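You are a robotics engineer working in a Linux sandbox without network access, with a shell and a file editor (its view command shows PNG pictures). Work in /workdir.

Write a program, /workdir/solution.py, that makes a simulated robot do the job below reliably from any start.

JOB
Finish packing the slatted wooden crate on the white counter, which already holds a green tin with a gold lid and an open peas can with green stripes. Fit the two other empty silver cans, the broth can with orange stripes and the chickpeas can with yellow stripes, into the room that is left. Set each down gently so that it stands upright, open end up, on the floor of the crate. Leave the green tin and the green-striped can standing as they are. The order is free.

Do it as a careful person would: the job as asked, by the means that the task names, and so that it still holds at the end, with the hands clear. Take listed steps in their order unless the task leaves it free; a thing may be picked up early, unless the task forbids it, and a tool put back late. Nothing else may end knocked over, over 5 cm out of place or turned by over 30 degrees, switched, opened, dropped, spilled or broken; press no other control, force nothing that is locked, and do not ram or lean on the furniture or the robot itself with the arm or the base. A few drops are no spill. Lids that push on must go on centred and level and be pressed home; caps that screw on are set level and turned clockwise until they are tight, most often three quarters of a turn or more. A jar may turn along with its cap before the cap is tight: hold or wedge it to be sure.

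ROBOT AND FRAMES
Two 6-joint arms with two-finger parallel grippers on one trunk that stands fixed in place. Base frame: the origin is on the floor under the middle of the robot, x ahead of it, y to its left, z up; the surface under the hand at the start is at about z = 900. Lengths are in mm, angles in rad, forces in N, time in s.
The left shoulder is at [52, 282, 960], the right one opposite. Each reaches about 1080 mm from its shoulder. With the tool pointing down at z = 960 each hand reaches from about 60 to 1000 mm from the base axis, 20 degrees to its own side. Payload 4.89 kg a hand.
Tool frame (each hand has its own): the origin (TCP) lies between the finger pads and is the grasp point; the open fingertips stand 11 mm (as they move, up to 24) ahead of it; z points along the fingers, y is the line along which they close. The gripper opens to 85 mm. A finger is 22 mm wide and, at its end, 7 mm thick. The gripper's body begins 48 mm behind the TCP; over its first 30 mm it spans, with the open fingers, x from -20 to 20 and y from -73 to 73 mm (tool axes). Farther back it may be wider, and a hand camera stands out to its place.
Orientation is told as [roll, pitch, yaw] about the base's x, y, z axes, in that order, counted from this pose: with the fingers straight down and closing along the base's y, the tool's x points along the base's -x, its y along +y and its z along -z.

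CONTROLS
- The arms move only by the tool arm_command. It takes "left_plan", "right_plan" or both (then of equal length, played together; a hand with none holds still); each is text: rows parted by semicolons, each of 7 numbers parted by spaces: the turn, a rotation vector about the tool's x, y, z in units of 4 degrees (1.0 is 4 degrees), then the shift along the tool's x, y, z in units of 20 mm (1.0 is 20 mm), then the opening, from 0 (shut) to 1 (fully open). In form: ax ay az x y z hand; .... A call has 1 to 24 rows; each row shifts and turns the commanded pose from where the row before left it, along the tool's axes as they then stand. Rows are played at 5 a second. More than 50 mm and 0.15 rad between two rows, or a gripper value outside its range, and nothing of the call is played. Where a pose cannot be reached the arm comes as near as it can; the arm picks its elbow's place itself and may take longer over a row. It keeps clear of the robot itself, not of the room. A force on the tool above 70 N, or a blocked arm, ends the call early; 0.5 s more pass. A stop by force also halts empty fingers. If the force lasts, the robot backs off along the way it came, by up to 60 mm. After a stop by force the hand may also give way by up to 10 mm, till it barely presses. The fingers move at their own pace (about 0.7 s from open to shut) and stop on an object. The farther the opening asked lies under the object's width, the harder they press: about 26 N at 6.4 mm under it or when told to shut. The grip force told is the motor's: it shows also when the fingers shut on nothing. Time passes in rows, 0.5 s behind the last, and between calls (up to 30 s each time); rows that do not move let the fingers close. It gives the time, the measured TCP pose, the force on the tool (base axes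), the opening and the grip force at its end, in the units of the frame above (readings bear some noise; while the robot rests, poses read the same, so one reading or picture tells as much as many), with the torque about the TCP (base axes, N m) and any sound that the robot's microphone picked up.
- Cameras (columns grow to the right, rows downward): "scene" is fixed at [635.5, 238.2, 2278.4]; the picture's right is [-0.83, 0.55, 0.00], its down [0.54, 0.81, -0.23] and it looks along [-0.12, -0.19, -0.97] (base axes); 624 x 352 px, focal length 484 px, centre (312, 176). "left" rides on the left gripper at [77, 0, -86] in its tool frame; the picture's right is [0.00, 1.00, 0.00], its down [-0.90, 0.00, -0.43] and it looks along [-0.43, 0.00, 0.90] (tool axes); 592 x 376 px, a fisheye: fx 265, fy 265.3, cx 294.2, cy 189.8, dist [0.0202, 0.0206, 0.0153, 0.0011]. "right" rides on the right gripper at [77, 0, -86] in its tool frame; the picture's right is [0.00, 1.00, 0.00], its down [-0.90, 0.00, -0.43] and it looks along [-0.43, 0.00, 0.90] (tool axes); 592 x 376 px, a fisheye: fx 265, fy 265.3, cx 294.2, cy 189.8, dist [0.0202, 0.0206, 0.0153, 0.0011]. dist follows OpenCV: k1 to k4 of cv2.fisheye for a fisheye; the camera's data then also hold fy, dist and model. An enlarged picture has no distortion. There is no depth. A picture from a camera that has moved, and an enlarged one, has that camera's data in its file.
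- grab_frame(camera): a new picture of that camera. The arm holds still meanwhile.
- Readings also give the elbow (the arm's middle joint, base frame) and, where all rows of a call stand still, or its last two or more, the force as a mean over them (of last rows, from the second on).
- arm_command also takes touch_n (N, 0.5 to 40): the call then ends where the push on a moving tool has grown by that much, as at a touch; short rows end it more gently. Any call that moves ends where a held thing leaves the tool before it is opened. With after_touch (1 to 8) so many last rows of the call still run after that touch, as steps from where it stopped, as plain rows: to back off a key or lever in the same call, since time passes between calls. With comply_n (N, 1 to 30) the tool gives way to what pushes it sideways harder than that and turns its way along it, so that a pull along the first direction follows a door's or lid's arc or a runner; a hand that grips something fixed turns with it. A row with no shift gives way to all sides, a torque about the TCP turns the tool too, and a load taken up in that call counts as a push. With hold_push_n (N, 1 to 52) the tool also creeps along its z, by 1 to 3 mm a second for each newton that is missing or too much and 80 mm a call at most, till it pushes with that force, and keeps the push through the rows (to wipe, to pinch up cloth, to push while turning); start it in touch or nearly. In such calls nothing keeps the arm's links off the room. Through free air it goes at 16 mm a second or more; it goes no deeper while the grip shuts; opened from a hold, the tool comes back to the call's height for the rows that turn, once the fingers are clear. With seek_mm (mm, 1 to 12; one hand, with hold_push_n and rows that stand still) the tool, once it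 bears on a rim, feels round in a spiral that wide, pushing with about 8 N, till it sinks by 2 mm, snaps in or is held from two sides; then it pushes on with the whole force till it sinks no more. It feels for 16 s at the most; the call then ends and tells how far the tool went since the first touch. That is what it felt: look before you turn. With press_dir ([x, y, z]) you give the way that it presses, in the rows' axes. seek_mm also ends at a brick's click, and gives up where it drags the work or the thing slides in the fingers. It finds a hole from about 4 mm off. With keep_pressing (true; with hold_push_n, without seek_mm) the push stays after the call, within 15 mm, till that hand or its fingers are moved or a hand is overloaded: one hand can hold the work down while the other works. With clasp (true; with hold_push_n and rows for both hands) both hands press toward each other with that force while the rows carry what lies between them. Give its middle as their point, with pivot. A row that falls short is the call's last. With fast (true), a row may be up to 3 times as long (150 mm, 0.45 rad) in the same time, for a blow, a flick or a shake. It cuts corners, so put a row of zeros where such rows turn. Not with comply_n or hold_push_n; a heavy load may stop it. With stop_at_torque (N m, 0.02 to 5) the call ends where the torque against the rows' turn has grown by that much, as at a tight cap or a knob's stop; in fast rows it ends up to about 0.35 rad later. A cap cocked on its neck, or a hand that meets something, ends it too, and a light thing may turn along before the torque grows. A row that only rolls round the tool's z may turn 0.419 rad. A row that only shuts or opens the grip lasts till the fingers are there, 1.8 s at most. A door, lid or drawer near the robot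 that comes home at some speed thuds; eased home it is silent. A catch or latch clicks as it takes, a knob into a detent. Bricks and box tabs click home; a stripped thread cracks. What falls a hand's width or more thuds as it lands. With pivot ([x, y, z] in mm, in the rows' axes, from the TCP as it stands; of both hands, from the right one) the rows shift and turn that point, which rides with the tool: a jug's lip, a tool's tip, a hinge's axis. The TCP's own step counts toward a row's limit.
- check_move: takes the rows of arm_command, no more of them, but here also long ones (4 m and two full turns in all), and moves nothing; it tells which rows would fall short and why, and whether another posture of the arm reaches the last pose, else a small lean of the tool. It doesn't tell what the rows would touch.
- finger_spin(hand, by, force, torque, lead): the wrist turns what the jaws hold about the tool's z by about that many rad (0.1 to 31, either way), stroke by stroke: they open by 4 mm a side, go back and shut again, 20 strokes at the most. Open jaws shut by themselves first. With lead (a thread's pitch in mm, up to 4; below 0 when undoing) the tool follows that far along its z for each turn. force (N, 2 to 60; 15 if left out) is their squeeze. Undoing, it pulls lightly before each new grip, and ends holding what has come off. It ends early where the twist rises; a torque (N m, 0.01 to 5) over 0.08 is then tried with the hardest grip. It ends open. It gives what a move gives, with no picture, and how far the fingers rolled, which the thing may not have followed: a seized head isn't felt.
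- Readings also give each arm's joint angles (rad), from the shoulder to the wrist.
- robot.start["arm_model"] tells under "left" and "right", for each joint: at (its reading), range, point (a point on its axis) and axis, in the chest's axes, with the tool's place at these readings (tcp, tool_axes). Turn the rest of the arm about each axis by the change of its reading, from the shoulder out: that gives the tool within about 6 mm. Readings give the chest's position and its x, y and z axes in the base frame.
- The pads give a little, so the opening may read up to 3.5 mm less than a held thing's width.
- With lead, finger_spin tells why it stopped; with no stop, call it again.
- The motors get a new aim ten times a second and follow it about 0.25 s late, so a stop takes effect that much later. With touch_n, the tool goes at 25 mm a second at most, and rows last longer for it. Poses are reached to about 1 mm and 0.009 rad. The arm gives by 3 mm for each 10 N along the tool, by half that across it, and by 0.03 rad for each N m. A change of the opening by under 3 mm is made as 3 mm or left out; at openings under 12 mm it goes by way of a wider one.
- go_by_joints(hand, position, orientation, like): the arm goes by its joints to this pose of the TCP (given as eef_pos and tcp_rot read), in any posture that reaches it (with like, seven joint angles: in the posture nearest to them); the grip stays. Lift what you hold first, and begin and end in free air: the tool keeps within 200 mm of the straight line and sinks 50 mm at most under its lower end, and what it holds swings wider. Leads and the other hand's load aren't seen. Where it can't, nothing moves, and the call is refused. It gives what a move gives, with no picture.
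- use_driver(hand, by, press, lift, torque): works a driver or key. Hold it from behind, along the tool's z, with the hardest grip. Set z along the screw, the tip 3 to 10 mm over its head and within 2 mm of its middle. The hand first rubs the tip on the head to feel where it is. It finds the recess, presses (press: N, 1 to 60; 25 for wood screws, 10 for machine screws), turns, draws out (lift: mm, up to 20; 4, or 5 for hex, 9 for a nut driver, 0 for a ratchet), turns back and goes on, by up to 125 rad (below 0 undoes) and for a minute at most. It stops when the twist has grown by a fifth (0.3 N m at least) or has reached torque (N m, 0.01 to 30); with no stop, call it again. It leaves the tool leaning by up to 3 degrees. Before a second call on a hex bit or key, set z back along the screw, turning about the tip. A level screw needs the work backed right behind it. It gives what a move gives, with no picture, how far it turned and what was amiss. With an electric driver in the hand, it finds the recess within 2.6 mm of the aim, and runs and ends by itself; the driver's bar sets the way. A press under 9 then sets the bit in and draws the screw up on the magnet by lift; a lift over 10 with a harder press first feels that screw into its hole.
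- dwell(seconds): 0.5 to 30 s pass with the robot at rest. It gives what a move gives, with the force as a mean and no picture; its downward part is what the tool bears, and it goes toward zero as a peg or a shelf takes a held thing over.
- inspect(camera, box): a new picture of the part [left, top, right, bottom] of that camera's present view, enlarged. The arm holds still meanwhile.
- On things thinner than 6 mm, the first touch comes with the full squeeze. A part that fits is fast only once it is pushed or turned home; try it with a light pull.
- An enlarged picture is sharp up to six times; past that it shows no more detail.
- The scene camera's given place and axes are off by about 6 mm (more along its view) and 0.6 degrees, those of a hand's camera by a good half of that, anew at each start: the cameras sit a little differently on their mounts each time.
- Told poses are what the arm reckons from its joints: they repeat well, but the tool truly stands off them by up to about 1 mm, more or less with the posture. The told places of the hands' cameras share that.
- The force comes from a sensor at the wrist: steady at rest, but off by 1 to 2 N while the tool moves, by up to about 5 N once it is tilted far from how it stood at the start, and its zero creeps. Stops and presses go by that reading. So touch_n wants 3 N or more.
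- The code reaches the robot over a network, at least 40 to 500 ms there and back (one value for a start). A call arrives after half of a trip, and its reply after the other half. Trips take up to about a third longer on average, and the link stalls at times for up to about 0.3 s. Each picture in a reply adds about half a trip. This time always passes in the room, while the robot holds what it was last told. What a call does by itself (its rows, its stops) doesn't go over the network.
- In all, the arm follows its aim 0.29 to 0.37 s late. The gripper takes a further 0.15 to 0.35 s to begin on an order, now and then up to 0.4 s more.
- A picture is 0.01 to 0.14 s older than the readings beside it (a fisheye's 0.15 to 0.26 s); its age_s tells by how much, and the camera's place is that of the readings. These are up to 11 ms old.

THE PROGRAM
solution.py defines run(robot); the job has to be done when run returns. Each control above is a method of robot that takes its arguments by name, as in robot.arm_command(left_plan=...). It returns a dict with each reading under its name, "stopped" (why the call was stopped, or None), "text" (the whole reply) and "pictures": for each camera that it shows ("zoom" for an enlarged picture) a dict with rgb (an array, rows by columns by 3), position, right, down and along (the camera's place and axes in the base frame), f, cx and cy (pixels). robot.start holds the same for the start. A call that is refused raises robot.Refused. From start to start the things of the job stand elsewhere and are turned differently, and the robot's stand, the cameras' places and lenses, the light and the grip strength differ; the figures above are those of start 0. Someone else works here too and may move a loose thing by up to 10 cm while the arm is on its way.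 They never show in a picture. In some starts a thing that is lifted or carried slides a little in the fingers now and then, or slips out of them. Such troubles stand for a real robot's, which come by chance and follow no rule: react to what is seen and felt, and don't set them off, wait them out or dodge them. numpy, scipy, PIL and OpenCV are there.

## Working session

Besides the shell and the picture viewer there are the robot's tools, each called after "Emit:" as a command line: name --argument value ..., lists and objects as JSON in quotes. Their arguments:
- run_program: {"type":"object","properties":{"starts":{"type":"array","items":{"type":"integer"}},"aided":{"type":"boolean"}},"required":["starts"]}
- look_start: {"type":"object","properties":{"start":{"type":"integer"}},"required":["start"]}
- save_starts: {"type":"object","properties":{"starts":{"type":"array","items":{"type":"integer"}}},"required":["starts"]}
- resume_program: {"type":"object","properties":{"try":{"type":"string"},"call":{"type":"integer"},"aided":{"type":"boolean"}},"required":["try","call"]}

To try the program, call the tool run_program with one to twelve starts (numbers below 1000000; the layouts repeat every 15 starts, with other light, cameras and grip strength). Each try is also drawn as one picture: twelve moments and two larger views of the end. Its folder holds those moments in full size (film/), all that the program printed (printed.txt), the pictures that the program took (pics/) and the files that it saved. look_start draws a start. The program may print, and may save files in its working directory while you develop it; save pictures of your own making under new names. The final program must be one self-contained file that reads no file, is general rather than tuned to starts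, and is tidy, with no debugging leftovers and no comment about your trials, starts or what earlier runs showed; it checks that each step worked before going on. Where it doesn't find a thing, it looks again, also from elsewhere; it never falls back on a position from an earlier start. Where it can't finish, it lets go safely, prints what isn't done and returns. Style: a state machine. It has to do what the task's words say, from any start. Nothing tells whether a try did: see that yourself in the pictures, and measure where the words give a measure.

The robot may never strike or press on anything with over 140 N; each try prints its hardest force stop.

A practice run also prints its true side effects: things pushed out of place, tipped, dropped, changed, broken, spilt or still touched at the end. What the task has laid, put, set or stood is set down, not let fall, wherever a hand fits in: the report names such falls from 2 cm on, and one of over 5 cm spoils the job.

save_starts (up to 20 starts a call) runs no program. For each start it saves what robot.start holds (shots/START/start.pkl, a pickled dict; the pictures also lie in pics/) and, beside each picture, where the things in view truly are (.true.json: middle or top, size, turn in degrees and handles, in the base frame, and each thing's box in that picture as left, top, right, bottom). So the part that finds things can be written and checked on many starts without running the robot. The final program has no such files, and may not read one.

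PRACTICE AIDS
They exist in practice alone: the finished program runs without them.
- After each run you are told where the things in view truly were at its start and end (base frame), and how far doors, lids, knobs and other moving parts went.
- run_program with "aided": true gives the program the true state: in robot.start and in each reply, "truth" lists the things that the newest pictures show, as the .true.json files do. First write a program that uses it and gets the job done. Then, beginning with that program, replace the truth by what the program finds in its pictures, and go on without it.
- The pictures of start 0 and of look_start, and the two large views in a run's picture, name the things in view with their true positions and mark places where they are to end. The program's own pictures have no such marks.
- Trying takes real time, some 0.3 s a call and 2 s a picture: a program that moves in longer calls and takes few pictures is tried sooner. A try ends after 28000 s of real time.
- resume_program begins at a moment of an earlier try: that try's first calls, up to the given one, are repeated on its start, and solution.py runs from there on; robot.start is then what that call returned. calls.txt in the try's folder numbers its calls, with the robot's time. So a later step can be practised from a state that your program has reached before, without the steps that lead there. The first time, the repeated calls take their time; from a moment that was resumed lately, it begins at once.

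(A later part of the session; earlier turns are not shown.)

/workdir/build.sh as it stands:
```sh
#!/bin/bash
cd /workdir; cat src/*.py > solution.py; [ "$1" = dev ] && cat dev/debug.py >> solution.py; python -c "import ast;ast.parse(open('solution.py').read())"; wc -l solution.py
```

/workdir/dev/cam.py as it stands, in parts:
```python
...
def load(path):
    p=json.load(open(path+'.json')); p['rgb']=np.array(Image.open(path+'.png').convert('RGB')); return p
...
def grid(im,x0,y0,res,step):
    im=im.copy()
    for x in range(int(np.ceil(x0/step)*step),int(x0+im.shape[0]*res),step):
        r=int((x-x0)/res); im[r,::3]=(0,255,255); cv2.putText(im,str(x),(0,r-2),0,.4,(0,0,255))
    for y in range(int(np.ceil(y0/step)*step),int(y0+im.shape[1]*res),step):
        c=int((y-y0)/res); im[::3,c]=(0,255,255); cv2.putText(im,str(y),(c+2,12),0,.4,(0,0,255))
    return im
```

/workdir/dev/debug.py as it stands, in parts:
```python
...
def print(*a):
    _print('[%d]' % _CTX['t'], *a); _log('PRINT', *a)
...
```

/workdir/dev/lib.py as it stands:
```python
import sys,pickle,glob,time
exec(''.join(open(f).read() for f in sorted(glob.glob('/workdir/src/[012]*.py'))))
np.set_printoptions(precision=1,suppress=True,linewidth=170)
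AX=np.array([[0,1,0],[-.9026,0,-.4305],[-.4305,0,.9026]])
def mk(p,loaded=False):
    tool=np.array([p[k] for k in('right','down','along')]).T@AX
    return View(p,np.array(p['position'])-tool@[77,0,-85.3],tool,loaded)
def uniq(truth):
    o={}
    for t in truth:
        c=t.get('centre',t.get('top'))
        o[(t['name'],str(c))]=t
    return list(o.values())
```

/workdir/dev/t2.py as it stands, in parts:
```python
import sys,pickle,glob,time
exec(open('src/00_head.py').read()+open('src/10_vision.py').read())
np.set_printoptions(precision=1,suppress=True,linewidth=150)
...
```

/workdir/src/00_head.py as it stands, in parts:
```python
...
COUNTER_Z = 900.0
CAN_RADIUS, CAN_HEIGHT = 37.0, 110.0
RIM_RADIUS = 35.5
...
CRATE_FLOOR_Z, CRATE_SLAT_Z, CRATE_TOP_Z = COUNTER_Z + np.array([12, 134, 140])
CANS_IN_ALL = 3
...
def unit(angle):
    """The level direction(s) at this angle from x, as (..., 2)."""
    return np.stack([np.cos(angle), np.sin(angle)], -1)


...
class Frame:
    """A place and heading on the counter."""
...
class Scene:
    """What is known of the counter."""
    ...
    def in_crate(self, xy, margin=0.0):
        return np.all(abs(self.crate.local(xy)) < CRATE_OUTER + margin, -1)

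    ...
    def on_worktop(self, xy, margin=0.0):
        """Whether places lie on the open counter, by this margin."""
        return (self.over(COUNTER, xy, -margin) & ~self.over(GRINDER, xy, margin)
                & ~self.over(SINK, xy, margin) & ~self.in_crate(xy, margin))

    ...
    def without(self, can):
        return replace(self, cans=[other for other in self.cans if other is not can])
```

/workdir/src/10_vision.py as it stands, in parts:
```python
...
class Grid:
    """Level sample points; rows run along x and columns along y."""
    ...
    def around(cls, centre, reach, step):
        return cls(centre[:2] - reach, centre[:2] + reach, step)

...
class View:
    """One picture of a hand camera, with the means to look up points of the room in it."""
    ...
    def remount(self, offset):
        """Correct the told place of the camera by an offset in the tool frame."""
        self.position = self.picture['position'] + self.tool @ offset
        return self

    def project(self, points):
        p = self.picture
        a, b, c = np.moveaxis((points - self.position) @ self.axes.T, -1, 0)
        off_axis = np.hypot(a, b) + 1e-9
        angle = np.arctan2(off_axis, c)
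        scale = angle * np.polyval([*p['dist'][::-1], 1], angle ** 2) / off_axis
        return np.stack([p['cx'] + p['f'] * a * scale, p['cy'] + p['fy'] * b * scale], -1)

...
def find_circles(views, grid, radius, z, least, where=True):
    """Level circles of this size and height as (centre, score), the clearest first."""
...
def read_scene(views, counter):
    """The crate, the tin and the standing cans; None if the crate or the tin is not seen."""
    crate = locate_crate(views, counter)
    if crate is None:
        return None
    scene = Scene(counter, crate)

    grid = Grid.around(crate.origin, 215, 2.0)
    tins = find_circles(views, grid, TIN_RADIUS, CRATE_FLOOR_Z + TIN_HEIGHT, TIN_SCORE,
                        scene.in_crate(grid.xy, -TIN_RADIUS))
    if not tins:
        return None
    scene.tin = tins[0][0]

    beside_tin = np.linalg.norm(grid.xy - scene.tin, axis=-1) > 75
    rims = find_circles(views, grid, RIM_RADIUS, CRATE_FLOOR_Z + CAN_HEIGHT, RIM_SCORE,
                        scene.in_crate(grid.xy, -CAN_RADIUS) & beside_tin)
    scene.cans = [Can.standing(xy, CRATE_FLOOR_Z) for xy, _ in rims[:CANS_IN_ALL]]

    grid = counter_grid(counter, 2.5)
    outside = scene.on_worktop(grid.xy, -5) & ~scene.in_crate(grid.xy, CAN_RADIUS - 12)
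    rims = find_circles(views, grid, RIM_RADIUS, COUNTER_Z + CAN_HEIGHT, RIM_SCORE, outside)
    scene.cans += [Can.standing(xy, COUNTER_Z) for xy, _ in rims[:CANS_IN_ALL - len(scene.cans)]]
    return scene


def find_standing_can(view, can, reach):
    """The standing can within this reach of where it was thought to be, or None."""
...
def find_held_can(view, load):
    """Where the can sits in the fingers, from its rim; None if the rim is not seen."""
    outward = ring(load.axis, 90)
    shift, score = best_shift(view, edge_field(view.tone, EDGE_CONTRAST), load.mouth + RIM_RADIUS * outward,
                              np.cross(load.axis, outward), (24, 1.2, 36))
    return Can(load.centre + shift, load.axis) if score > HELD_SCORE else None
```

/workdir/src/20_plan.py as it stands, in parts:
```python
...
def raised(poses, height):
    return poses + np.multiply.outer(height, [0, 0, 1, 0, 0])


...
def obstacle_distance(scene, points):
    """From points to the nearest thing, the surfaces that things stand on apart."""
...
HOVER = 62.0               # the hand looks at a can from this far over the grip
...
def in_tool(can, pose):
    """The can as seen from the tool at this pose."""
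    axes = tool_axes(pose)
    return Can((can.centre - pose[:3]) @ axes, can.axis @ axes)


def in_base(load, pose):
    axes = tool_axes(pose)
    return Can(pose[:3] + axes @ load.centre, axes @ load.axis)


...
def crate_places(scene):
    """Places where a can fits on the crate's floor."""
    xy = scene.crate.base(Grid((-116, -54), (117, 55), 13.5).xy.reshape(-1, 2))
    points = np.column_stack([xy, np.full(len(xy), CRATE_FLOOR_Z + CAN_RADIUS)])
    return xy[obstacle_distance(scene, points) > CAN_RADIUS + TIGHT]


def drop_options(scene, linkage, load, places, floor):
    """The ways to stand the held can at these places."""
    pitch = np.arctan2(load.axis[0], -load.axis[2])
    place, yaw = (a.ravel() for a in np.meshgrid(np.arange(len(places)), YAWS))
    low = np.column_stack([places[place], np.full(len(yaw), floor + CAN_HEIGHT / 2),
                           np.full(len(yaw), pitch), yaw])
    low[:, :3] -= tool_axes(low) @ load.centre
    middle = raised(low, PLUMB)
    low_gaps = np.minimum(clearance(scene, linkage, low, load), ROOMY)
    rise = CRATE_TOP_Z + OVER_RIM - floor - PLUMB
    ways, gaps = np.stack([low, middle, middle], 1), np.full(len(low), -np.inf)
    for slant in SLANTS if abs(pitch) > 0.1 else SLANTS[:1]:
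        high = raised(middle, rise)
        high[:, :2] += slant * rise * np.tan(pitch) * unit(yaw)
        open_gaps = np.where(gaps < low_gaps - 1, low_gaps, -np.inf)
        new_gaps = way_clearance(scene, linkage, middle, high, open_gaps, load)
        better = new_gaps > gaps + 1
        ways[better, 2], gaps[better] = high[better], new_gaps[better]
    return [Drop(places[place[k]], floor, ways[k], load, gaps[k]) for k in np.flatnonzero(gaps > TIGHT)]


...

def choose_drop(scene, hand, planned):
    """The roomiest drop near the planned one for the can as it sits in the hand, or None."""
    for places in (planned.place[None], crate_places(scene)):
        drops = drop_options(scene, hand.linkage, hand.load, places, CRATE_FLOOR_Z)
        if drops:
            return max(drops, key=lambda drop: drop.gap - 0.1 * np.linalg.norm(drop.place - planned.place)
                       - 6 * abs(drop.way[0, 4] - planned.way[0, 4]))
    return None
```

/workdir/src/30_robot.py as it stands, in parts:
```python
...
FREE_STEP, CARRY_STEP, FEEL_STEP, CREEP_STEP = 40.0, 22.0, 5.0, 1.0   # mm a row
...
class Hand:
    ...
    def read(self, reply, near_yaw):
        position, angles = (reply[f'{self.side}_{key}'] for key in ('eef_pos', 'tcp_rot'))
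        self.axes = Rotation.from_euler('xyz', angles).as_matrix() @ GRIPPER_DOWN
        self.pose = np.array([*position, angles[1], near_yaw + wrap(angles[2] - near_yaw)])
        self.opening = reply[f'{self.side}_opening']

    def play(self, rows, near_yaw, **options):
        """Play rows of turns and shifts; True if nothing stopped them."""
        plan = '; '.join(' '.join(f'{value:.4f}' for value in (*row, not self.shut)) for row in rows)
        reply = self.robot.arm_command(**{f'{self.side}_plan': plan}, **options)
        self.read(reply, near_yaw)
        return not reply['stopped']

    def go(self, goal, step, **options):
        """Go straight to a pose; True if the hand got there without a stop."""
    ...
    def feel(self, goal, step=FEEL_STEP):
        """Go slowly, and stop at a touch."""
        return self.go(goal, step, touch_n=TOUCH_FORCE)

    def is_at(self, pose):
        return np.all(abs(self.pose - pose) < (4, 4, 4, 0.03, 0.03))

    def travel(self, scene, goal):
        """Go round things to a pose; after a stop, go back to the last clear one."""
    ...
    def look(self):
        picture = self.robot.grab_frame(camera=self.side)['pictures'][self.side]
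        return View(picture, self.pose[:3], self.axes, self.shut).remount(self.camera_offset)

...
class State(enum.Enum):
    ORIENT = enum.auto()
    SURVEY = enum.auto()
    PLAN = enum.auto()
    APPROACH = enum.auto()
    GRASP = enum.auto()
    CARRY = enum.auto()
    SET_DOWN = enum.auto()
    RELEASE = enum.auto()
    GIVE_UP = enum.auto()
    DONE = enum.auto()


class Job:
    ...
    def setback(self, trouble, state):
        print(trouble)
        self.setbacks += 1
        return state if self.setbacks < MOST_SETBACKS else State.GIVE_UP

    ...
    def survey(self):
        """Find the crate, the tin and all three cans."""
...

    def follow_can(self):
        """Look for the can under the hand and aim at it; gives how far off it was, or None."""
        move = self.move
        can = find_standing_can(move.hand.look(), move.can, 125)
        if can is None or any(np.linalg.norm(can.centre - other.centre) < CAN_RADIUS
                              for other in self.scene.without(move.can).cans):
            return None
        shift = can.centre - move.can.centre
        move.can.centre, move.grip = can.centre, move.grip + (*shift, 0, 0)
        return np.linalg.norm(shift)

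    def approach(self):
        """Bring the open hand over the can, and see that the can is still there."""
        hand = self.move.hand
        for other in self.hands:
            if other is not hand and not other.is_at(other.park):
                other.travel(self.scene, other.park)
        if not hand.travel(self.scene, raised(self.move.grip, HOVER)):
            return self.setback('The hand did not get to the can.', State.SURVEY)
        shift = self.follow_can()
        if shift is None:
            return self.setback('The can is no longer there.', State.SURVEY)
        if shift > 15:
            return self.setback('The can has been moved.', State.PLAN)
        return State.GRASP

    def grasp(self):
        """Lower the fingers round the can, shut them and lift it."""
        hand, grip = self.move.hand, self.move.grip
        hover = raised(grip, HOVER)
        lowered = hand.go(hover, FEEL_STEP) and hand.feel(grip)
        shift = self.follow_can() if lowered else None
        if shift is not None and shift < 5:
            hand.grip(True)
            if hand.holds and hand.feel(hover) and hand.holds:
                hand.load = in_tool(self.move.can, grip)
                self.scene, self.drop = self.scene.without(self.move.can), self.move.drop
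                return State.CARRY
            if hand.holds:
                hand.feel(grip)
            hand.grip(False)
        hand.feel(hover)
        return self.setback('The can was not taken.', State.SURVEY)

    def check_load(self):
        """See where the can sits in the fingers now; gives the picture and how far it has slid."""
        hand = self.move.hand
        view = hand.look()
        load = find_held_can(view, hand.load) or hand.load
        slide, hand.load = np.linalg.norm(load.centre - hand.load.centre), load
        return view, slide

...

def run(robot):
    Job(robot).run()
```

```bash
cd /workdir; grep -v '^  look' runs/009_start14/log.txt | sed -n 20,125p | cut -c1-260
```

```text
  cpu 4.5
PLAN
  move right [ 696.5  -249.5   985.64    0.6     2.62] gap 17 drop [915.5 -89. ] [ 915.5   -89.    997.64    0.6     2.62  825.56  -37.07 1157.64    0.6     2.62]
  cpu 2.9
APPROACH
  #27 t 51.8 right 11 rows  [558.5, -360.5, 1174.3] [0.0, 0.206, 1.309] op 85.1 f [-0.4, 0.4, 0.5]  
  #28 t 54.6 right 11 rows  [696.8, -249.1, 1047.8] [0.007, 0.606, 2.626] op 85.1 f [-0.2, 0.7, -1.7]  
  cpu 0.1
GRASP
  #30 t 55.6 right 1 rows  [700.2, -250.2, 1046.7] [-0.005, 0.6, 2.611] op 85.1 f [0.3, 1.0, -1.8]  
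  #31 t 58.9 right 13 rows 4.0 [701.0, -250.1, 986.0] [0.001, 0.594, 2.623] op 85.1 f [0.7, 0.7, -1.7]  
  #33 t 61.1 right 1 rows  [700.9, -250.0, 986.3] [0.001, 0.594, 2.623] op 71.6 f [0.7, 0.5, -1.6]  
  #34 t 64.3 right 13 rows 4.0 [700.4, -250.3, 1046.7] [-0.005, 0.6, 2.62] op 71.6 f [0.5, 1.1, -2.4]  
  cpu 0.1
CARRY
  #36 t 67.4 right 8 rows  [700.2, -140.0, 1156.1] [0.004, 0.606, 2.616] op 71.6 f [0.8, 0.8, -2.3]  
  #37 t 69.7 right 8 rows  [825.5, -36.9, 1158.6] [-0.002, 0.598, 2.619] op 71.6 f [0.3, 1.1, -1.9]  
  load Can(centre=array([-18.07,  -0.43,  25.37]), axis=array([ 0.56,  0.  , -0.83])) [915.5 -89. ] 16.696531683898456
  cpu 1.2
SET_DOWN
  #39 t 74.5 right 18 rows 4.0 [872.9, -64.0, 1086.3] [-0.004, 0.598, 2.619] op 71.6 f [0.4, 1.4, -2.0]  
  #40 t 78.5 right 17 rows 4.0 [915.9, -90.0, 1018.1] [0.004, 0.602, 2.615] op 71.6 f [0.3, 1.2, -2.1]  
  #42 t 80.4 right 3 rows 4.0 [915.7, -90.0, 1003.9] [0.004, 0.602, 2.616] op 71.6 f [0.2, 0.9, -2.0]  
  #43 t 82.9 right 14 rows 4.0 [915.7, -89.7, 998.4] [-0.004, 0.597, 2.62] op 71.6 f [0.6, 1.1, -0.6] stopped in row 10 (right hand): the force on the tool changed by as much as was asked; the commanded pose now lies on the row's line, as far along as the tool
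     TEXT t: 82.9 left_eef_pos: [419.7, 469.7, 1299.3] left_tcp_rot: [-0.003, -0.201, 0.003] left_force: [0.4, 0.4, -0.1] left_wrist_torque: [-0.06, 0.06, -0.03] left_opening: 85.1 left_grasp_force: 0.1 left_joint angles: [-0.599, -0.403, 0.0, 1.527, 1.288, 1.
  load Can(centre=array([-17.77,  -1.03,  24.77]), axis=array([ 0.56,  0.  , -0.83])) [915.5 -89. ] 16.696531683898456
  cpu 0.9
RELEASE
  #45 t 84.7 right 1 rows  [915.7, -89.7, 998.4] [-0.004, 0.597, 2.62] op 85.1 f [0.1, 0.9, -1.3]  
  #46 t 86.3 right 5 rows 4.0 [915.5, -89.7, 1019.2] [-0.004, 0.597, 2.62] op 85.1 f [0.7, 1.2, -2.4]  
  #47 t 90.6 right 18 rows 4.0 [870.1, -62.7, 1090.8] [0.003, 0.602, 2.616] op 85.1 f [0.6, 1.0, -2.0]  
  #48 t 94.6 right 17 rows 4.0 [826.4, -38.1, 1157.0] [-0.005, 0.597, 2.62] op 85.1 f [0.8, 0.9, -2.1]  
  cpu 0.0
SURVEY
  #49 t 96.0 right 3 rows  [716.1, -82.4, 1157.6] [0.002, 0.6, 2.618] op 85.1 f [1.0, 1.4, -1.7]  
  #50 t 98.8 right 11 rows  [716.4, -81.2, 1158.0] [0.005, 0.107, 1.307] op 85.1 f [-0.1, 0.4, 0.1]  
  #51 t 101.7 right 11 rows  [716.7, -83.2, 1157.0] [0.011, -0.398, -0.004] op 85.1 f [0.7, 0.9, -1.3]  
  #52 t 103.0 right 3 rows  [797.9, -69.7, 1190.9] [-0.009, -0.399, 0.005] op 85.1 f [0.7, 0.6, -1.6]  
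  #54 t 105.9 right 11 rows  [559.6, -380.0, 1297.8] [0.005, -0.259, -0.002] op 85.1 f [0.3, 0.3, -0.7]  
  #56 t 107.7 right 5 rows  [420.4, -469.5, 1300.6] [-0.005, -0.199, 0.003] op 85.1 f [1.0, 0.7, -0.6]  
  #58 t 111.5 left 15 rows  [799.2, 70.1, 1189.3] [0.003, -0.4, -0.004] op 85.1 f [0.5, 0.6, 0.7]  
  #60 t 114.4 left 11 rows  [558.4, 379.4, 1299.7] [0.002, -0.255, 0.004] op 85.1 f [0.4, 0.4, -0.1]  
  #62 t 116.2 left 5 rows  [420.4, 469.2, 1300.6] [-0.003, -0.201, 0.002] op 85.1 f [0.3, 0.5, 0.2]  
  scene Frame(origin=array([504., 638.]), angle=np.float64(0.0)) Frame(origin=array([875.,   0.]), angle=np.float64(1.5707963267948966)) [922. 113.] [(array([824., 121., 967.]), array([0., 0., 1.])), (array([912., -87., 967.]), array([0., 0., 1.])), (array([75
  cpu 3.2
PLAN
  move left [754.   278.   983.49   0.5   -1.83] gap 16 drop [848.  -8.] [ 848.     -8.    995.49    0.5    -3.14  848.     -8.   1155.49    0.5    -3.14]
  cpu 0.6
APPROACH
  #64 t 124.6 left 16 rows  [751.5, 278.6, 1043.3] [-0.007, 0.502, -1.84] op 85.1 f [0.5, 0.4, -0.1]  
  cpu 0.1
GRASP
  #66 t 125.8 left 2 rows  [756.3, 280.0, 1045.5] [-0.005, 0.494, -1.829] op 85.1 f [0.6, 0.5, -0.1]  
  #67 t 129.1 left 13 rows 4.0 [756.7, 279.7, 983.2] [0.0, 0.506, -1.836] op 85.1 f [0.2, 0.9, 0.6]  
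  #69 t 131.1 left 1 rows  [756.7, 279.6, 983.5] [0.0, 0.506, -1.836] op 70.9 f [0.2, 0.8, 0.8]  
  #70 t 134.3 left 13 rows 4.0 [756.4, 279.6, 1045.8] [0.005, 0.497, -1.833] op 70.9 f [0.5, -0.1, -0.6]  
  cpu 0.1
CARRY
  #72 t 136.8 left 6 rows  [712.7, 213.5, 1133.9] [0.002, 0.497, -1.825] op 70.9 f [0.4, 0.6, -0.6]  
  #73 t 138.0 left 2 rows  [712.8, 191.0, 1155.8] [-0.007, 0.494, -1.838] op 70.9 f [0.6, 0.6, -1.0]  
  #74 t 140.8 left 11 rows  [847.2, -8.7, 1154.0] [-0.009, 0.501, 3.138] op 70.9 f [0.4, 1.4, 0.8]  
  load Can(centre=array([-13.91,  -0.71,  23.97]), axis=array([ 0.48,  0.  , -0.88])) [848.  -8.] 15.109223603217657
  cpu 0.9
SET_DOWN
  #76 t 144.7 left 14 rows 4.0 [848.1, -8.6, 1085.7] [0.002, 0.502, 3.134] op 70.9 f [0.3, 0.4, 0.2]  
  #77 t 148.2 left 14 rows 4.0 [848.4, -8.6, 1017.2] [0.002, 0.503, -3.14] op 70.9 f [0.7, 0.7, 0.6]  
  #79 t 150.3 left 4 rows 4.0 [848.6, -9.4, 999.3] [0.002, 0.503, -3.14] op 70.9 f [0.7, 1.0, 0.3]  
  #80 t 152.6 left 14 rows 4.0 [848.3, -9.4, 995.5] [0.0, 0.503, -3.14] op 70.9 f [0.9, 0.8, 1.3] stopped in row 8 (left hand): the force on the tool changed by as much as was asked; the commanded pose now lies on the row's line, as far along as the tool got 
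     TEXT t: 152.6 left_eef_pos: [848.3, -9.4, 995.5] left_tcp_rot: [0.0, 0.503, -3.14] left_force: [0.9, 0.8, 1.3] left_wrist_torque: [-0.06, 0.09, -0.04] left_opening: 70.9 left_grasp_force: 31.6 left_joint angles: [0.4, 0.831, 0.0, 0.956, 2.257, 1.759, -2.7
  load Can(centre=array([-13.61,  -0.41,  23.97]), axis=array([ 0.48,  0.  , -0.88])) [848.  -8.] 15.109223603217657
  cpu 0.9
RELEASE
  #82 t 154.3 left 1 rows  [848.3, -9.5, 995.6] [0.0, 0.502, -3.131] op 85.1 f [0.8, 0.6, 0.6]  
  #83 t 156.1 left 5 rows 4.0 [848.5, -9.3, 1016.5] [0.0, 0.502, -3.131] op 85.1 f [0.6, 0.8, 0.0]  
  #84 t 159.6 left 14 rows 4.0 [848.8, -9.2, 1085.2] [0.0, 0.502, -3.14] op 85.1 f [0.8, 0.6, 0.1]  
  #85 t 163.0 left 14 rows 4.0 [848.6, -7.8, 1154.7] [0.0, 0.502, -3.14] op 85.1 f [0.7, 0.6, 0.3]  
  cpu 0.0
SURVEY
  #86 t 164.5 left 4 rows  [716.6, 57.9, 1154.7] [0.002, 0.506, -3.14] op 85.1 f [0.9, 0.3, 0.3]  
  #87 t 167.8 left 13 rows  [728.4, 58.5, 1166.1] [-0.003, 0.055, -1.573] op 85.1 f [-0.1, -0.5, -0.1]  
  #88 t 171.0 left 13 rows  [738.0, 58.2, 1176.4] [0.0, -0.399, 0.0] op 85.1 f [0.2, 0.4, 0.4]  
  #89 t 172.3 left 2 rows  [799.3, 69.8, 1189.8] [0.0, -0.398, 0.002] op 85.1 f [0.8, 0.4, 0.1]  
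  #91 t 175.2 left 11 rows  [559.4, 379.1, 1300.2] [0.0, -0.251, -0.002] op 85.1 f [0.8, 0.2, -0.2]  
  #93 t 177.0 left 5 rows  [420.2, 470.0, 1299.5] [-0.002, -0.206, 0.002] op 85.1 f [0.5, 0.1, 0.1]  
  #95 t 180.9 right 15 rows  [798.6, -69.5, 1187.7] [-0.005, -0.396, 0.004] op 85.1 f [0.6, 0.4, -1.7]  
  #97 t 183.9 right 11 rows  [558.8, -380.4, 1298.9] [0.009, -0.256, -0.007] op 85.1 f [1.0, 0.7, -0.9]  
  #99 t 185.7 right 5 rows  [420.7, -470.0, 1301.3] [-0.002, -0.199, 0.002] op 85.1 f [0.8, 0.3, -0.3]  
PRINT Not everything is seen.
  scene Frame(origin=array([504., 638.]), angle=np.float64(0.0)) Frame(origin=array([875.,   1.]), angle=np.float64(1.5707963267948966)) [922. 114.] [(array([824., 120., 967.]), array([0., 0., 1.]))] [array([1.5, 1.2, 2.7]), array([ 0.6, -0.9,  4.5])]
  cpu 4.1
SURVEY
  #101 t 194.2 left 15 rows  [799.1, 72.8, 1187.2] [0.007, -0.395, -0.002] op 85.1 f [0.2, 0.5, 0.3]  
  #103 t 196.4 left 7 rows  [578.9, 240.8, 1228.6] [-0.01, -0.106, -0.002] op 85.1 f [0.2, 0.2, 0.3]  
  #105 t 199.4 left 7 rows  [599.9, 478.6, 1221.2] [0.005, -0.292, 0.005] op 85.1 f [0.0, 0.3, 0.4]  
  #107 t 201.2 left 5 rows  [421.0, 470.3, 1299.1] [0.003, -0.206, -0.004] op 85.1 f [0.5, 0.4, -0.1]  
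  #109 t 205.8 right 15 rows  [798.1, -70.1, 1188.4] [-0.002, -0.393, 0.002] op 85.1 f [0.8, 0.5, -1.8]  
  #111 t 208.8 right 7 rows  [581.1, -239.2, 1228.2] [0.002, -0.101, 0.0] op 85.1 f [0.2, 0.5, 0.1]  
  #113 t 211.0 right 7 rows  [599.2, -479.8, 1221.0] [-0.002, -0.306, 0.001] op 85.1 f [0.2, 1.3, -1.3]  
  #115 t 213.6 right 5 rows  [420.2, -470.5, 1300.2] [-0.004, -0.197, 0.003] op 85.1 f [0.0, 0.2, -0.8]  
PRINT Not everything is seen.
  scene Frame(origin=array([504., 638.]), angle=np.float64(0.0)) Frame(origin=array([875.,   0.]), angle=np.float64(1.5707963267948966)) [910. 113.] [(array([910., -89., 967.]), array([0., 0., 1.]))] [array([1.5, 1.2, 2.7]), array([ 0.6, -0.9,  4.5])]
  cpu 4.4
SURVEY
  #117 t 222.4 left 15 rows  [796.4, 70.2, 1190.8] [-0.002, -0.394, -0.002] op 85.1 f [0.4, 0.3, 0.0]  
  #119 t 225.2 left 6 rows  [600.7, 19.7, 1258.2] [-0.004, -0.354, -0.002] op 85.1 f [-0.1, 0.6, 0.4]  
  #121 t 227.6 left 8 rows  [518.8, 300.2, 1201.4] [0.002, -0.452, 0.002] op 85.1 f [0.7, 0.5, 0.3]  
```

```bash
cd /workdir; cat >> dev/lib.py <<'E'
from PIL import Image
def rec(run):
    R=pickle.load(open(glob.glob(f'/workdir/runs/{run}/rec.pkl')[0],'rb'))
    off={r['side']:r['off'] for r in R}
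    for r in R: r['view']=View(r['pic'],r['tcp'],r['tool'],r['shut']).remount(off[r['side']])
    return R
def tcans(r): return [t for t in r['truth'] or [] if t['name']=='empty can']
def show(rs,cols=3,scale=1,dots=False,out='/workdir/t.png'):
    ims=[]
    for lab,r in rs:
        im=r['pic']['rgb'].copy(); v=r['view']
        for t in tcans(r) if dots else []:
            a=np.arange(0,6.28,.5); P=np.column_stack([t['centre'][:2]+36*unit(a),0*a+t['foot_top_z'][1]])
            for u in v.project(P): cv2.circle(im,(int(u[0]),int(u[1])),1,(0,255,0),-1)
        im=cv2.resize(im,None,fx=scale,fy=scale,interpolation=cv2.INTER_AREA); cv2.putText(im,f"{lab} {r['side']} {r['state']}",(5,15),0,.5,(255,255,0)); ims.append(im)
    while len(ims)%cols: ims.append(0*im)
    Image.fromarray(np.vstack([np.hstack(ims[i:i+cols]) for i in range(0,len(ims),cols)])).save(out)
E
cat > dev/show.py <<'E'
exec(open('/workdir/dev/lib.py').read())
# usage: show.py cols scale run:i,j,k ...
rs=[]
for a in sys.argv[3:]:
    run,ix=a.split(':'); R=rec(run); rs+=[(f'{run}:{i}',R[int(i)]) for i in ix.split(',')]
show(rs,int(sys.argv[1]),float(sys.argv[2]))
E
grep -n 'look\|^[A-Z]' runs/009_start14/log.txt | cut -c1-22 | tr '\n' ' ' | sed 's/[0-9]*: *//g' | cut -c1-1200; python dev/show.py 3 1 009_start0:6,13 009_start14:13,25,32,33,34,35,36
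```

```text
ORIENT look 0 left [([698 look 1 left [([698 look 2 left [([698 look 3 right [([6 look 4 right [([6 look 5 right [([6 SURVEY look 6 left [([69 look 7 left [([69 look 8 left [([69 look 9 right [([6 look 10 right [([ look 11 right [([ PLAN APPROACH look 12 right [([ GRASP look 13 right [([ CARRY look 14 right [([ look 15 right [([ SET_DOWN look 16 right [([ look 17 right [([ RELEASE SURVEY look 18 right [([ look 19 right [([ look 20 right [([ look 21 left [([9 look 22 left [([9 look 23 left [([9 PLAN APPROACH look 24 left [([9 GRASP look 25 left [([9 CARRY look 26 left [([ look 27 left [([ SET_DOWN look 28 left [([ look 29 left [([ RELEASE SURVEY look 30 left [([ look 31 left [([ look 32 left [([ look 33 right [( look 34 right [( look 35 right [( PRINT Not everythi SURVEY look 36 left [([ look 37 left [([ look 38 left [([ look 39 left [([ look 40 right [( look 41 right [( look 42 right [( look 43 right [( PRINT Not everythi SURVEY look 44 left [([ look 45 left [([ look 46 left [([ look 47 left [([ look 48 right [( look 49 right [( look 50 right [( look 51 right [( PRINT Not everythi SURVEY look 52 left [([ look 53 left [([ look 54 left [([ look 55 left [([ look 56 right [( look 57 ri
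```

View /workdir/t.png

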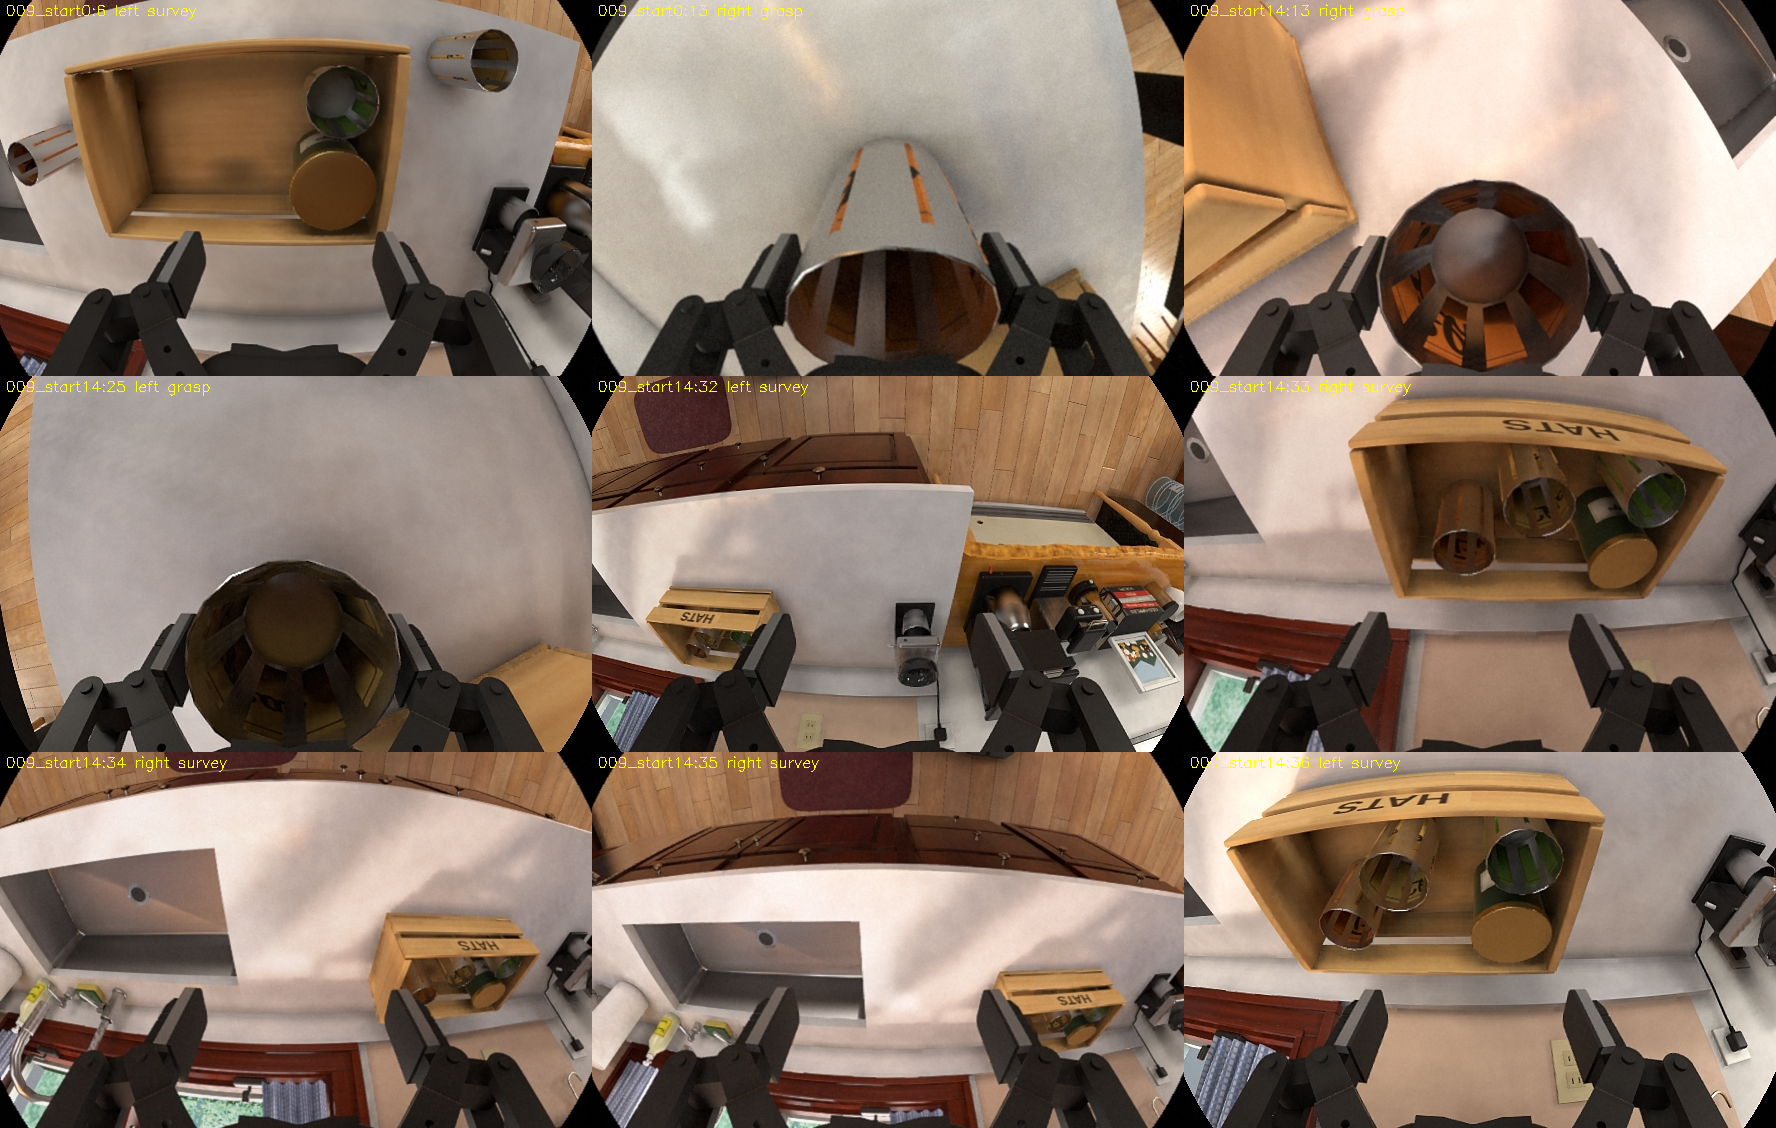

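```bash
cd /workdir; cat > dev/t6.py <<'E'
exec(open('dev/lib.py').read())
for run,groups in(('009_start14',[(6,9),(18,21),(30,33),(36,40),(44,48)]),('009_start0',[(6,9)])):
  R=rec(run)
  for g in groups:
    T=np.array([t['centre'][:2] for t in uniq(sum((R[i]['truth'] for i in g),[])) if t['name']=='empty can' and t['centre'][2]>960])
    c=np.array([t['top'][:2] for t in R[g[0]]['truth'] if t['name']=='crate'][0]); sc=Scene(None,Frame(c,np.pi/2))
    for step,con,rad in((2,.03,35.5),(1,.03,35.5),(1,.015,35.5),(1,.008,35.5),(1,.015,36.5)):
        EDGE_CONTRAST=con; grid=Grid.around(c,215,step); out=[]
        for xy,s in find_circles([R[i]['view'] for i in g],grid,rad,1022,.05,sc.in_crate(grid.xy,-37)&(np.linalg.norm(grid.xy-c-(45,115),axis=-1)>75))[:4]:
            e=xy-T; i=np.argmin(np.linalg.norm(e,axis=1)); out.append('%.2f'%s+(' %s'%e[i] if np.linalg.norm(e[i])<12 else ' F'))
        print(run[4:],g,step,con,rad,' | '.join(out))
E
python dev/t6.py
```

```text
start14 (6, 9) 2 0.03 35.5 0.48 [-3.  1.] | 0.16 F | 0.14 F | 0.14 F
start14 (6, 9) 1 0.03 35.5 0.52 [-2. -1.] | 0.16 F | 0.15 F | 0.14 F
start14 (6, 9) 1 0.015 35.5 0.57 [-3.  0.] | 0.23 F | 0.20 F | 0.17 F
start14 (6, 9) 1 0.008 35.5 0.60 [-3.  0.] | 0.27 F | 0.24 F | 0.20 F
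start14 (6, 9) 1 0.015 36.5 0.57 [-3.  0.] | 0.23 F | 0.20 F | 0.17 F
start14 (18, 21) 2 0.03 35.5 0.51 [-1. -1.] | 0.49 [-4.  0.] | 0.15 F | 0.14 F
start14 (18, 21) 1 0.03 35.5 0.56 [-1. -1.] | 0.52 [-3.  0.] | 0.16 F | 0.15 F
start14 (18, 21) 1 0.015 35.5 0.60 [-1. -1.] | 0.57 [-4.  0.] | 0.20 F | 0.19 F
start14 (18, 21) 1 0.008 35.5 0.61 [-1. -1.] | 0.59 [-4.  0.] | 0.23 F | 0.23 F
start14 (18, 21) 1 0.015 36.5 0.62 [-1.  0.] | 0.56 [-2. -2.] | 0.20 F | 0.19 F
start14 (30, 33) 2 0.03 35.5 0.50 [-1. -1.] | 0.47 [-2.  1.] | 0.47 [-2.  0.] | 0.19 F
start14 (30, 33) 1 0.03 35.5 0.55 [-2.  0.] | 0.52 [-2.  0.] | 0.51 [-2.  0.] | 0.21 F
start14 (30, 33) 1 0.015 35.5 0.59 [-2.  0.] | 0.57 [-2.  0.] | 0.55 [-2.  0.] | 0.25 F
start14 (30, 33) 1 0.008 35.5 0.60 [-2.  0.] | 0.59 [-2.  0.] | 0.57 [-2.  0.] | 0.28 F
start14 (30, 33) 1 0.015 36.5 0.57 [-2.  0.] | 0.54 [-3. -1.] | 0.50 [-2.  1.] | 0.23 F
start14 (36, 40) 2 0.03 35.5 0.48 [-1. -1.] | 0.48 [-2. -1.] | 0.47 [-2. -2.] | 0.18 F
start14 (36, 40) 1 0.03 35.5 0.54 [-2.  0.] | 0.52 [-2.  0.] | 0.51 [-2. -1.] | 0.19 F
start14 (36, 40) 1 0.015 35.5 0.58 [-2.  0.] | 0.55 [-2.  0.] | 0.55 [-2. -1.] | 0.26 F
start14 (36, 40) 1 0.008 35.5 0.60 [-2.  0.] | 0.57 [-2. -1.] | 0.56 [-2.  0.] | 0.29 F
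start14 (36, 40) 1 0.015 36.5 0.58 [-2.  0.] | 0.56 [-2.  1.] | 0.56 [-3. -2.] | 0.23 F
start14 (44, 48) 2 0.03 35.5 0.49 [-3.  1.] | 0.48 [-2. -2.] | 0.43 [-2.  1.] | 0.19 F
start14 (44, 48) 1 0.03 35.5 0.51 [-2. -1.] | 0.50 [-3.  1.] | 0.47 [-2.  1.] | 0.20 F
start14 (44, 48) 1 0.015 35.5 0.55 [-2. -1.] | 0.54 [-3.  1.] | 0.53 [-1.  1.] | 0.23 F
start14 (44, 48) 1 0.008 35.5 0.57 [-2. -1.] | 0.56 [-3.  1.] | 0.55 [-1.  0.] | 0.25 F
start14 (44, 48) 1 0.015 36.5 0.58 [-2.  1.] | 0.57 [-2. -2.] | 0.52 [-2.  1.] | 0.23 F
start0 (6, 9) 2 0.03 35.5 0.58 [-1. -1.] | 0.17 F | 0.14 F | 0.12 F
start0 (6, 9) 1 0.03 35.5 0.64 [-1.  0.] | 0.16 F | 0.14 F | 0.12 F
start0 (6, 9) 1 0.015 35.5 0.68 [-1.  0.] | 0.21 F | 0.15 F | 0.15 F
start0 (6, 9) 1 0.008 35.5 0.69 [-1.  0.] | 0.24 F | 0.21 F | 0.17 F
start0 (6, 9) 1 0.015 36.5 0.67 [-1.  0.] | 0.21 F | 0.15 F | 0.15 F
```

```bash
cd /workdir; python - <<'E'
s=open('src/10_vision.py').read()
s=s.replace('''    grid = Grid.around(crate.origin, 215, 2.0)
    tins = find_circles(views,''','''    grid = Grid.around(crate.origin, 215, 1.0)
    nearest = sorted(views, key=lambda view: np.linalg.norm(view.position[:2] - crate.origin))[:2]
    tins = find_circles(nearest,''').replace("rims = find_circles(views, grid, RIM_RADIUS, CRATE_FLOOR_Z","rims = find_circles(nearest, grid, RIM_RADIUS, CRATE_FLOOR_Z")
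s=s.replace("(24, 1.2, 36))","(24, 4.8, 36))")
open('src/10_vision.py','w').write(s)

p=open('src/20_plan.py').read()
p=p[:p.index('def choose_drop')]+'''def choose_drop(scene, hand, place, floor, yaw):
    """The roomiest drop near this place and turn for the can as it sits in the hand, or None."""
    others = crate_places(scene) if floor == CRATE_FLOOR_Z else counter_places(scene, place)
    for places in (place[None], others):
        drops = drop_options(scene, hand.linkage, hand.load, places, floor)
        if drops:
            return max(drops, key=lambda drop: drop.gap - 0.1 * np.linalg.norm(drop.place - place)
                       - 6 * abs(drop.way[0, 4] - yaw))
    return None
'''
p=p.replace('''def drop_options(''','''def counter_places(scene, near):
    """Places on the counter near this one where a can stands free."""
    xy = Grid.around(near, 260, 40.0).xy.reshape(-1, 2)
    points = np.column_stack([xy, np.full(len(xy), COUNTER_Z + CAN_RADIUS)])
    return xy[scene.on_worktop(xy, 2 * CAN_RADIUS) & (obstacle_distance(scene, points) > 2 * CAN_RADIUS)]


def drop_options(''')
open('src/20_plan.py','w').write(p)

r=open('src/30_robot.py').read()
r=r.replace('''        reply = self.robot.arm_command(**{f'{self.side}_plan': plan}, **options)
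''','''        try:
            reply = self.robot.arm_command(**{f'{self.side}_plan': plan}, **options)
        except self.robot.Refused:
            return False
''')
r=r.replace("    RELEASE = enum.auto()\n","    RELEASE = enum.auto()\n    PUT_BACK = enum.auto()\n")
a=r.index('    def follow_can'); b=r.index('def run(robot)')
r=r[:a]+'''    def approach(self):
        """Bring the open hand over the can, and aim it by a close look."""
        move, hand = self.move, self.move.hand
        for other in self.hands:
            if other is not hand and not other.is_at(other.park):
                other.travel(self.scene, other.park)
        if not hand.travel(self.scene, raised(move.grip, HOVER)):
            return self.setback('The hand did not get to the can.', State.SURVEY)
        can = find_standing_can(hand.look(), move.can, 125)
        if can is None or any(np.linalg.norm(can.centre - other.centre) < CAN_RADIUS
                              for other in self.scene.without(move.can).cans):
            return self.setback('The can is no longer there.', State.SURVEY)
        shift = can.centre - move.can.centre
        move.can.centre, move.grip = can.centre, move.grip + (*shift, 0, 0)
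        if np.linalg.norm(shift) > 15:
            return self.setback('The can has been moved.', State.PLAN)
        return State.GRASP

    def grasp(self):
        """Lower the fingers round the can, shut them and lift it."""
        hand, grip = self.move.hand, self.move.grip
        hover, load = raised(grip, HOVER), in_tool(self.move.can, grip)
        seen = hand.go(hover, FEEL_STEP) and hand.feel(grip) and find_held_can(hand.look(), load)
        if seen and np.linalg.norm(seen.centre - load.centre) < 8:
            hand.grip(True)
            if hand.holds and hand.feel(hover) and hand.holds:
                hand.load = load
                self.scene, self.drop = self.scene.without(self.move.can), self.move.drop
                return State.CARRY
            if hand.holds:
                hand.feel(grip)
            hand.grip(False)
        hand.feel(hover)
        return self.setback('The can was not taken.', State.SURVEY)

    def check_load(self):
        """See where the can sits in the fingers now; gives how far it has slid."""
        hand = self.move.hand
        load = find_held_can(hand.look(), hand.load) or hand.load
        slide, hand.load = np.linalg.norm(load.centre - hand.load.centre), load
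        return slide

    def carry(self):
        """Take the can over its place."""
        hand = self.move.hand
        for _ in range(4):
            if self.check_load() < 4 and hand.is_at(self.drop.way[-1]):
                break
            self.drop = choose_drop(self.scene, hand, self.drop.place, self.drop.floor,
                                    self.drop.way[0, 4]) or self.drop
            arrived = hand.travel(self.scene, self.drop.way[-1])
            if not hand.holds:
                hand.grip(False)
                return self.setback('The can has slipped out of the fingers.', State.SURVEY)
            if not arrived:
                return self.setback('The can did not get over its place.', State.PUT_BACK)
        return State.SET_DOWN

    def set_down(self):
        """Lower the can until it touches, and see that what it touches is the floor."""
        hand = self.move.hand
        free = hand.feel(self.drop.way[1])
        for _ in range(4):
            if not hand.holds:
                return self.setback('The can has slipped out of the fingers.', State.RELEASE)
            self.check_load()
            height = in_base(hand.load, hand.pose).centre[2] - CAN_HEIGHT / 2 - self.drop.floor
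            if not free:
                break
            free = height < 6 or hand.feel(raised(hand.pose, 5 - height))
            free = free and hand.feel(raised(hand.pose, -14), CREEP_STEP)
        if not free and height < 6:
            return State.RELEASE
        self.withdraw()
        return self.setback('The can met something on its way down.', State.PUT_BACK)

    def withdraw(self):
        """Go up along the way that the hand came down."""
        hand, (_, middle, high) = self.move.hand, self.drop.way
        if hand.pose[2] < middle[2]:
            hand.feel(raised(hand.pose, middle[2] - hand.pose[2]))
        return hand.feel(high)

    def release(self):
        """Let go and draw the hand out."""
        self.move.hand.grip(False)
        if not self.withdraw():
            return self.setback('The hand touched something on its way up.', State.SURVEY)
        return State.SURVEY

    def put_back(self):
        """Stand the can on the counter again, to begin anew from a fresh survey."""
        hand = self.move.hand
        drop = choose_drop(self.scene, hand, self.move.can.centre[:2], COUNTER_Z, hand.pose[4])
        if drop is None:
            return State.GIVE_UP
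        self.drop = drop
        return State.CARRY

    def give_up(self):
        """Set down what is held, clear the hands away and tell what is left."""
        for hand in self.hands:
            if hand.holds:
                if self.put_back() is State.CARRY:
                    hand.travel(self.scene, self.drop.way[-1]) and hand.feel(self.drop.way[1])
                top = hand.pose
                hand.feel(raised(top, COUNTER_Z - top[2]))
                hand.grip(False)
                hand.feel(top)
            if self.scene:
                hand.travel(self.scene, hand.park)
        packed = len(self.scene.packed) if self.scene else 0
        print(f'Not done: {CANS_IN_ALL - max(packed, 1)} of the two cans not seen standing in the crate.')
        return State.DONE


'''+r[b:]
open('src/30_robot.py','w').write(r)
E
./build.sh dev
```

```text
1155 solution.py
```

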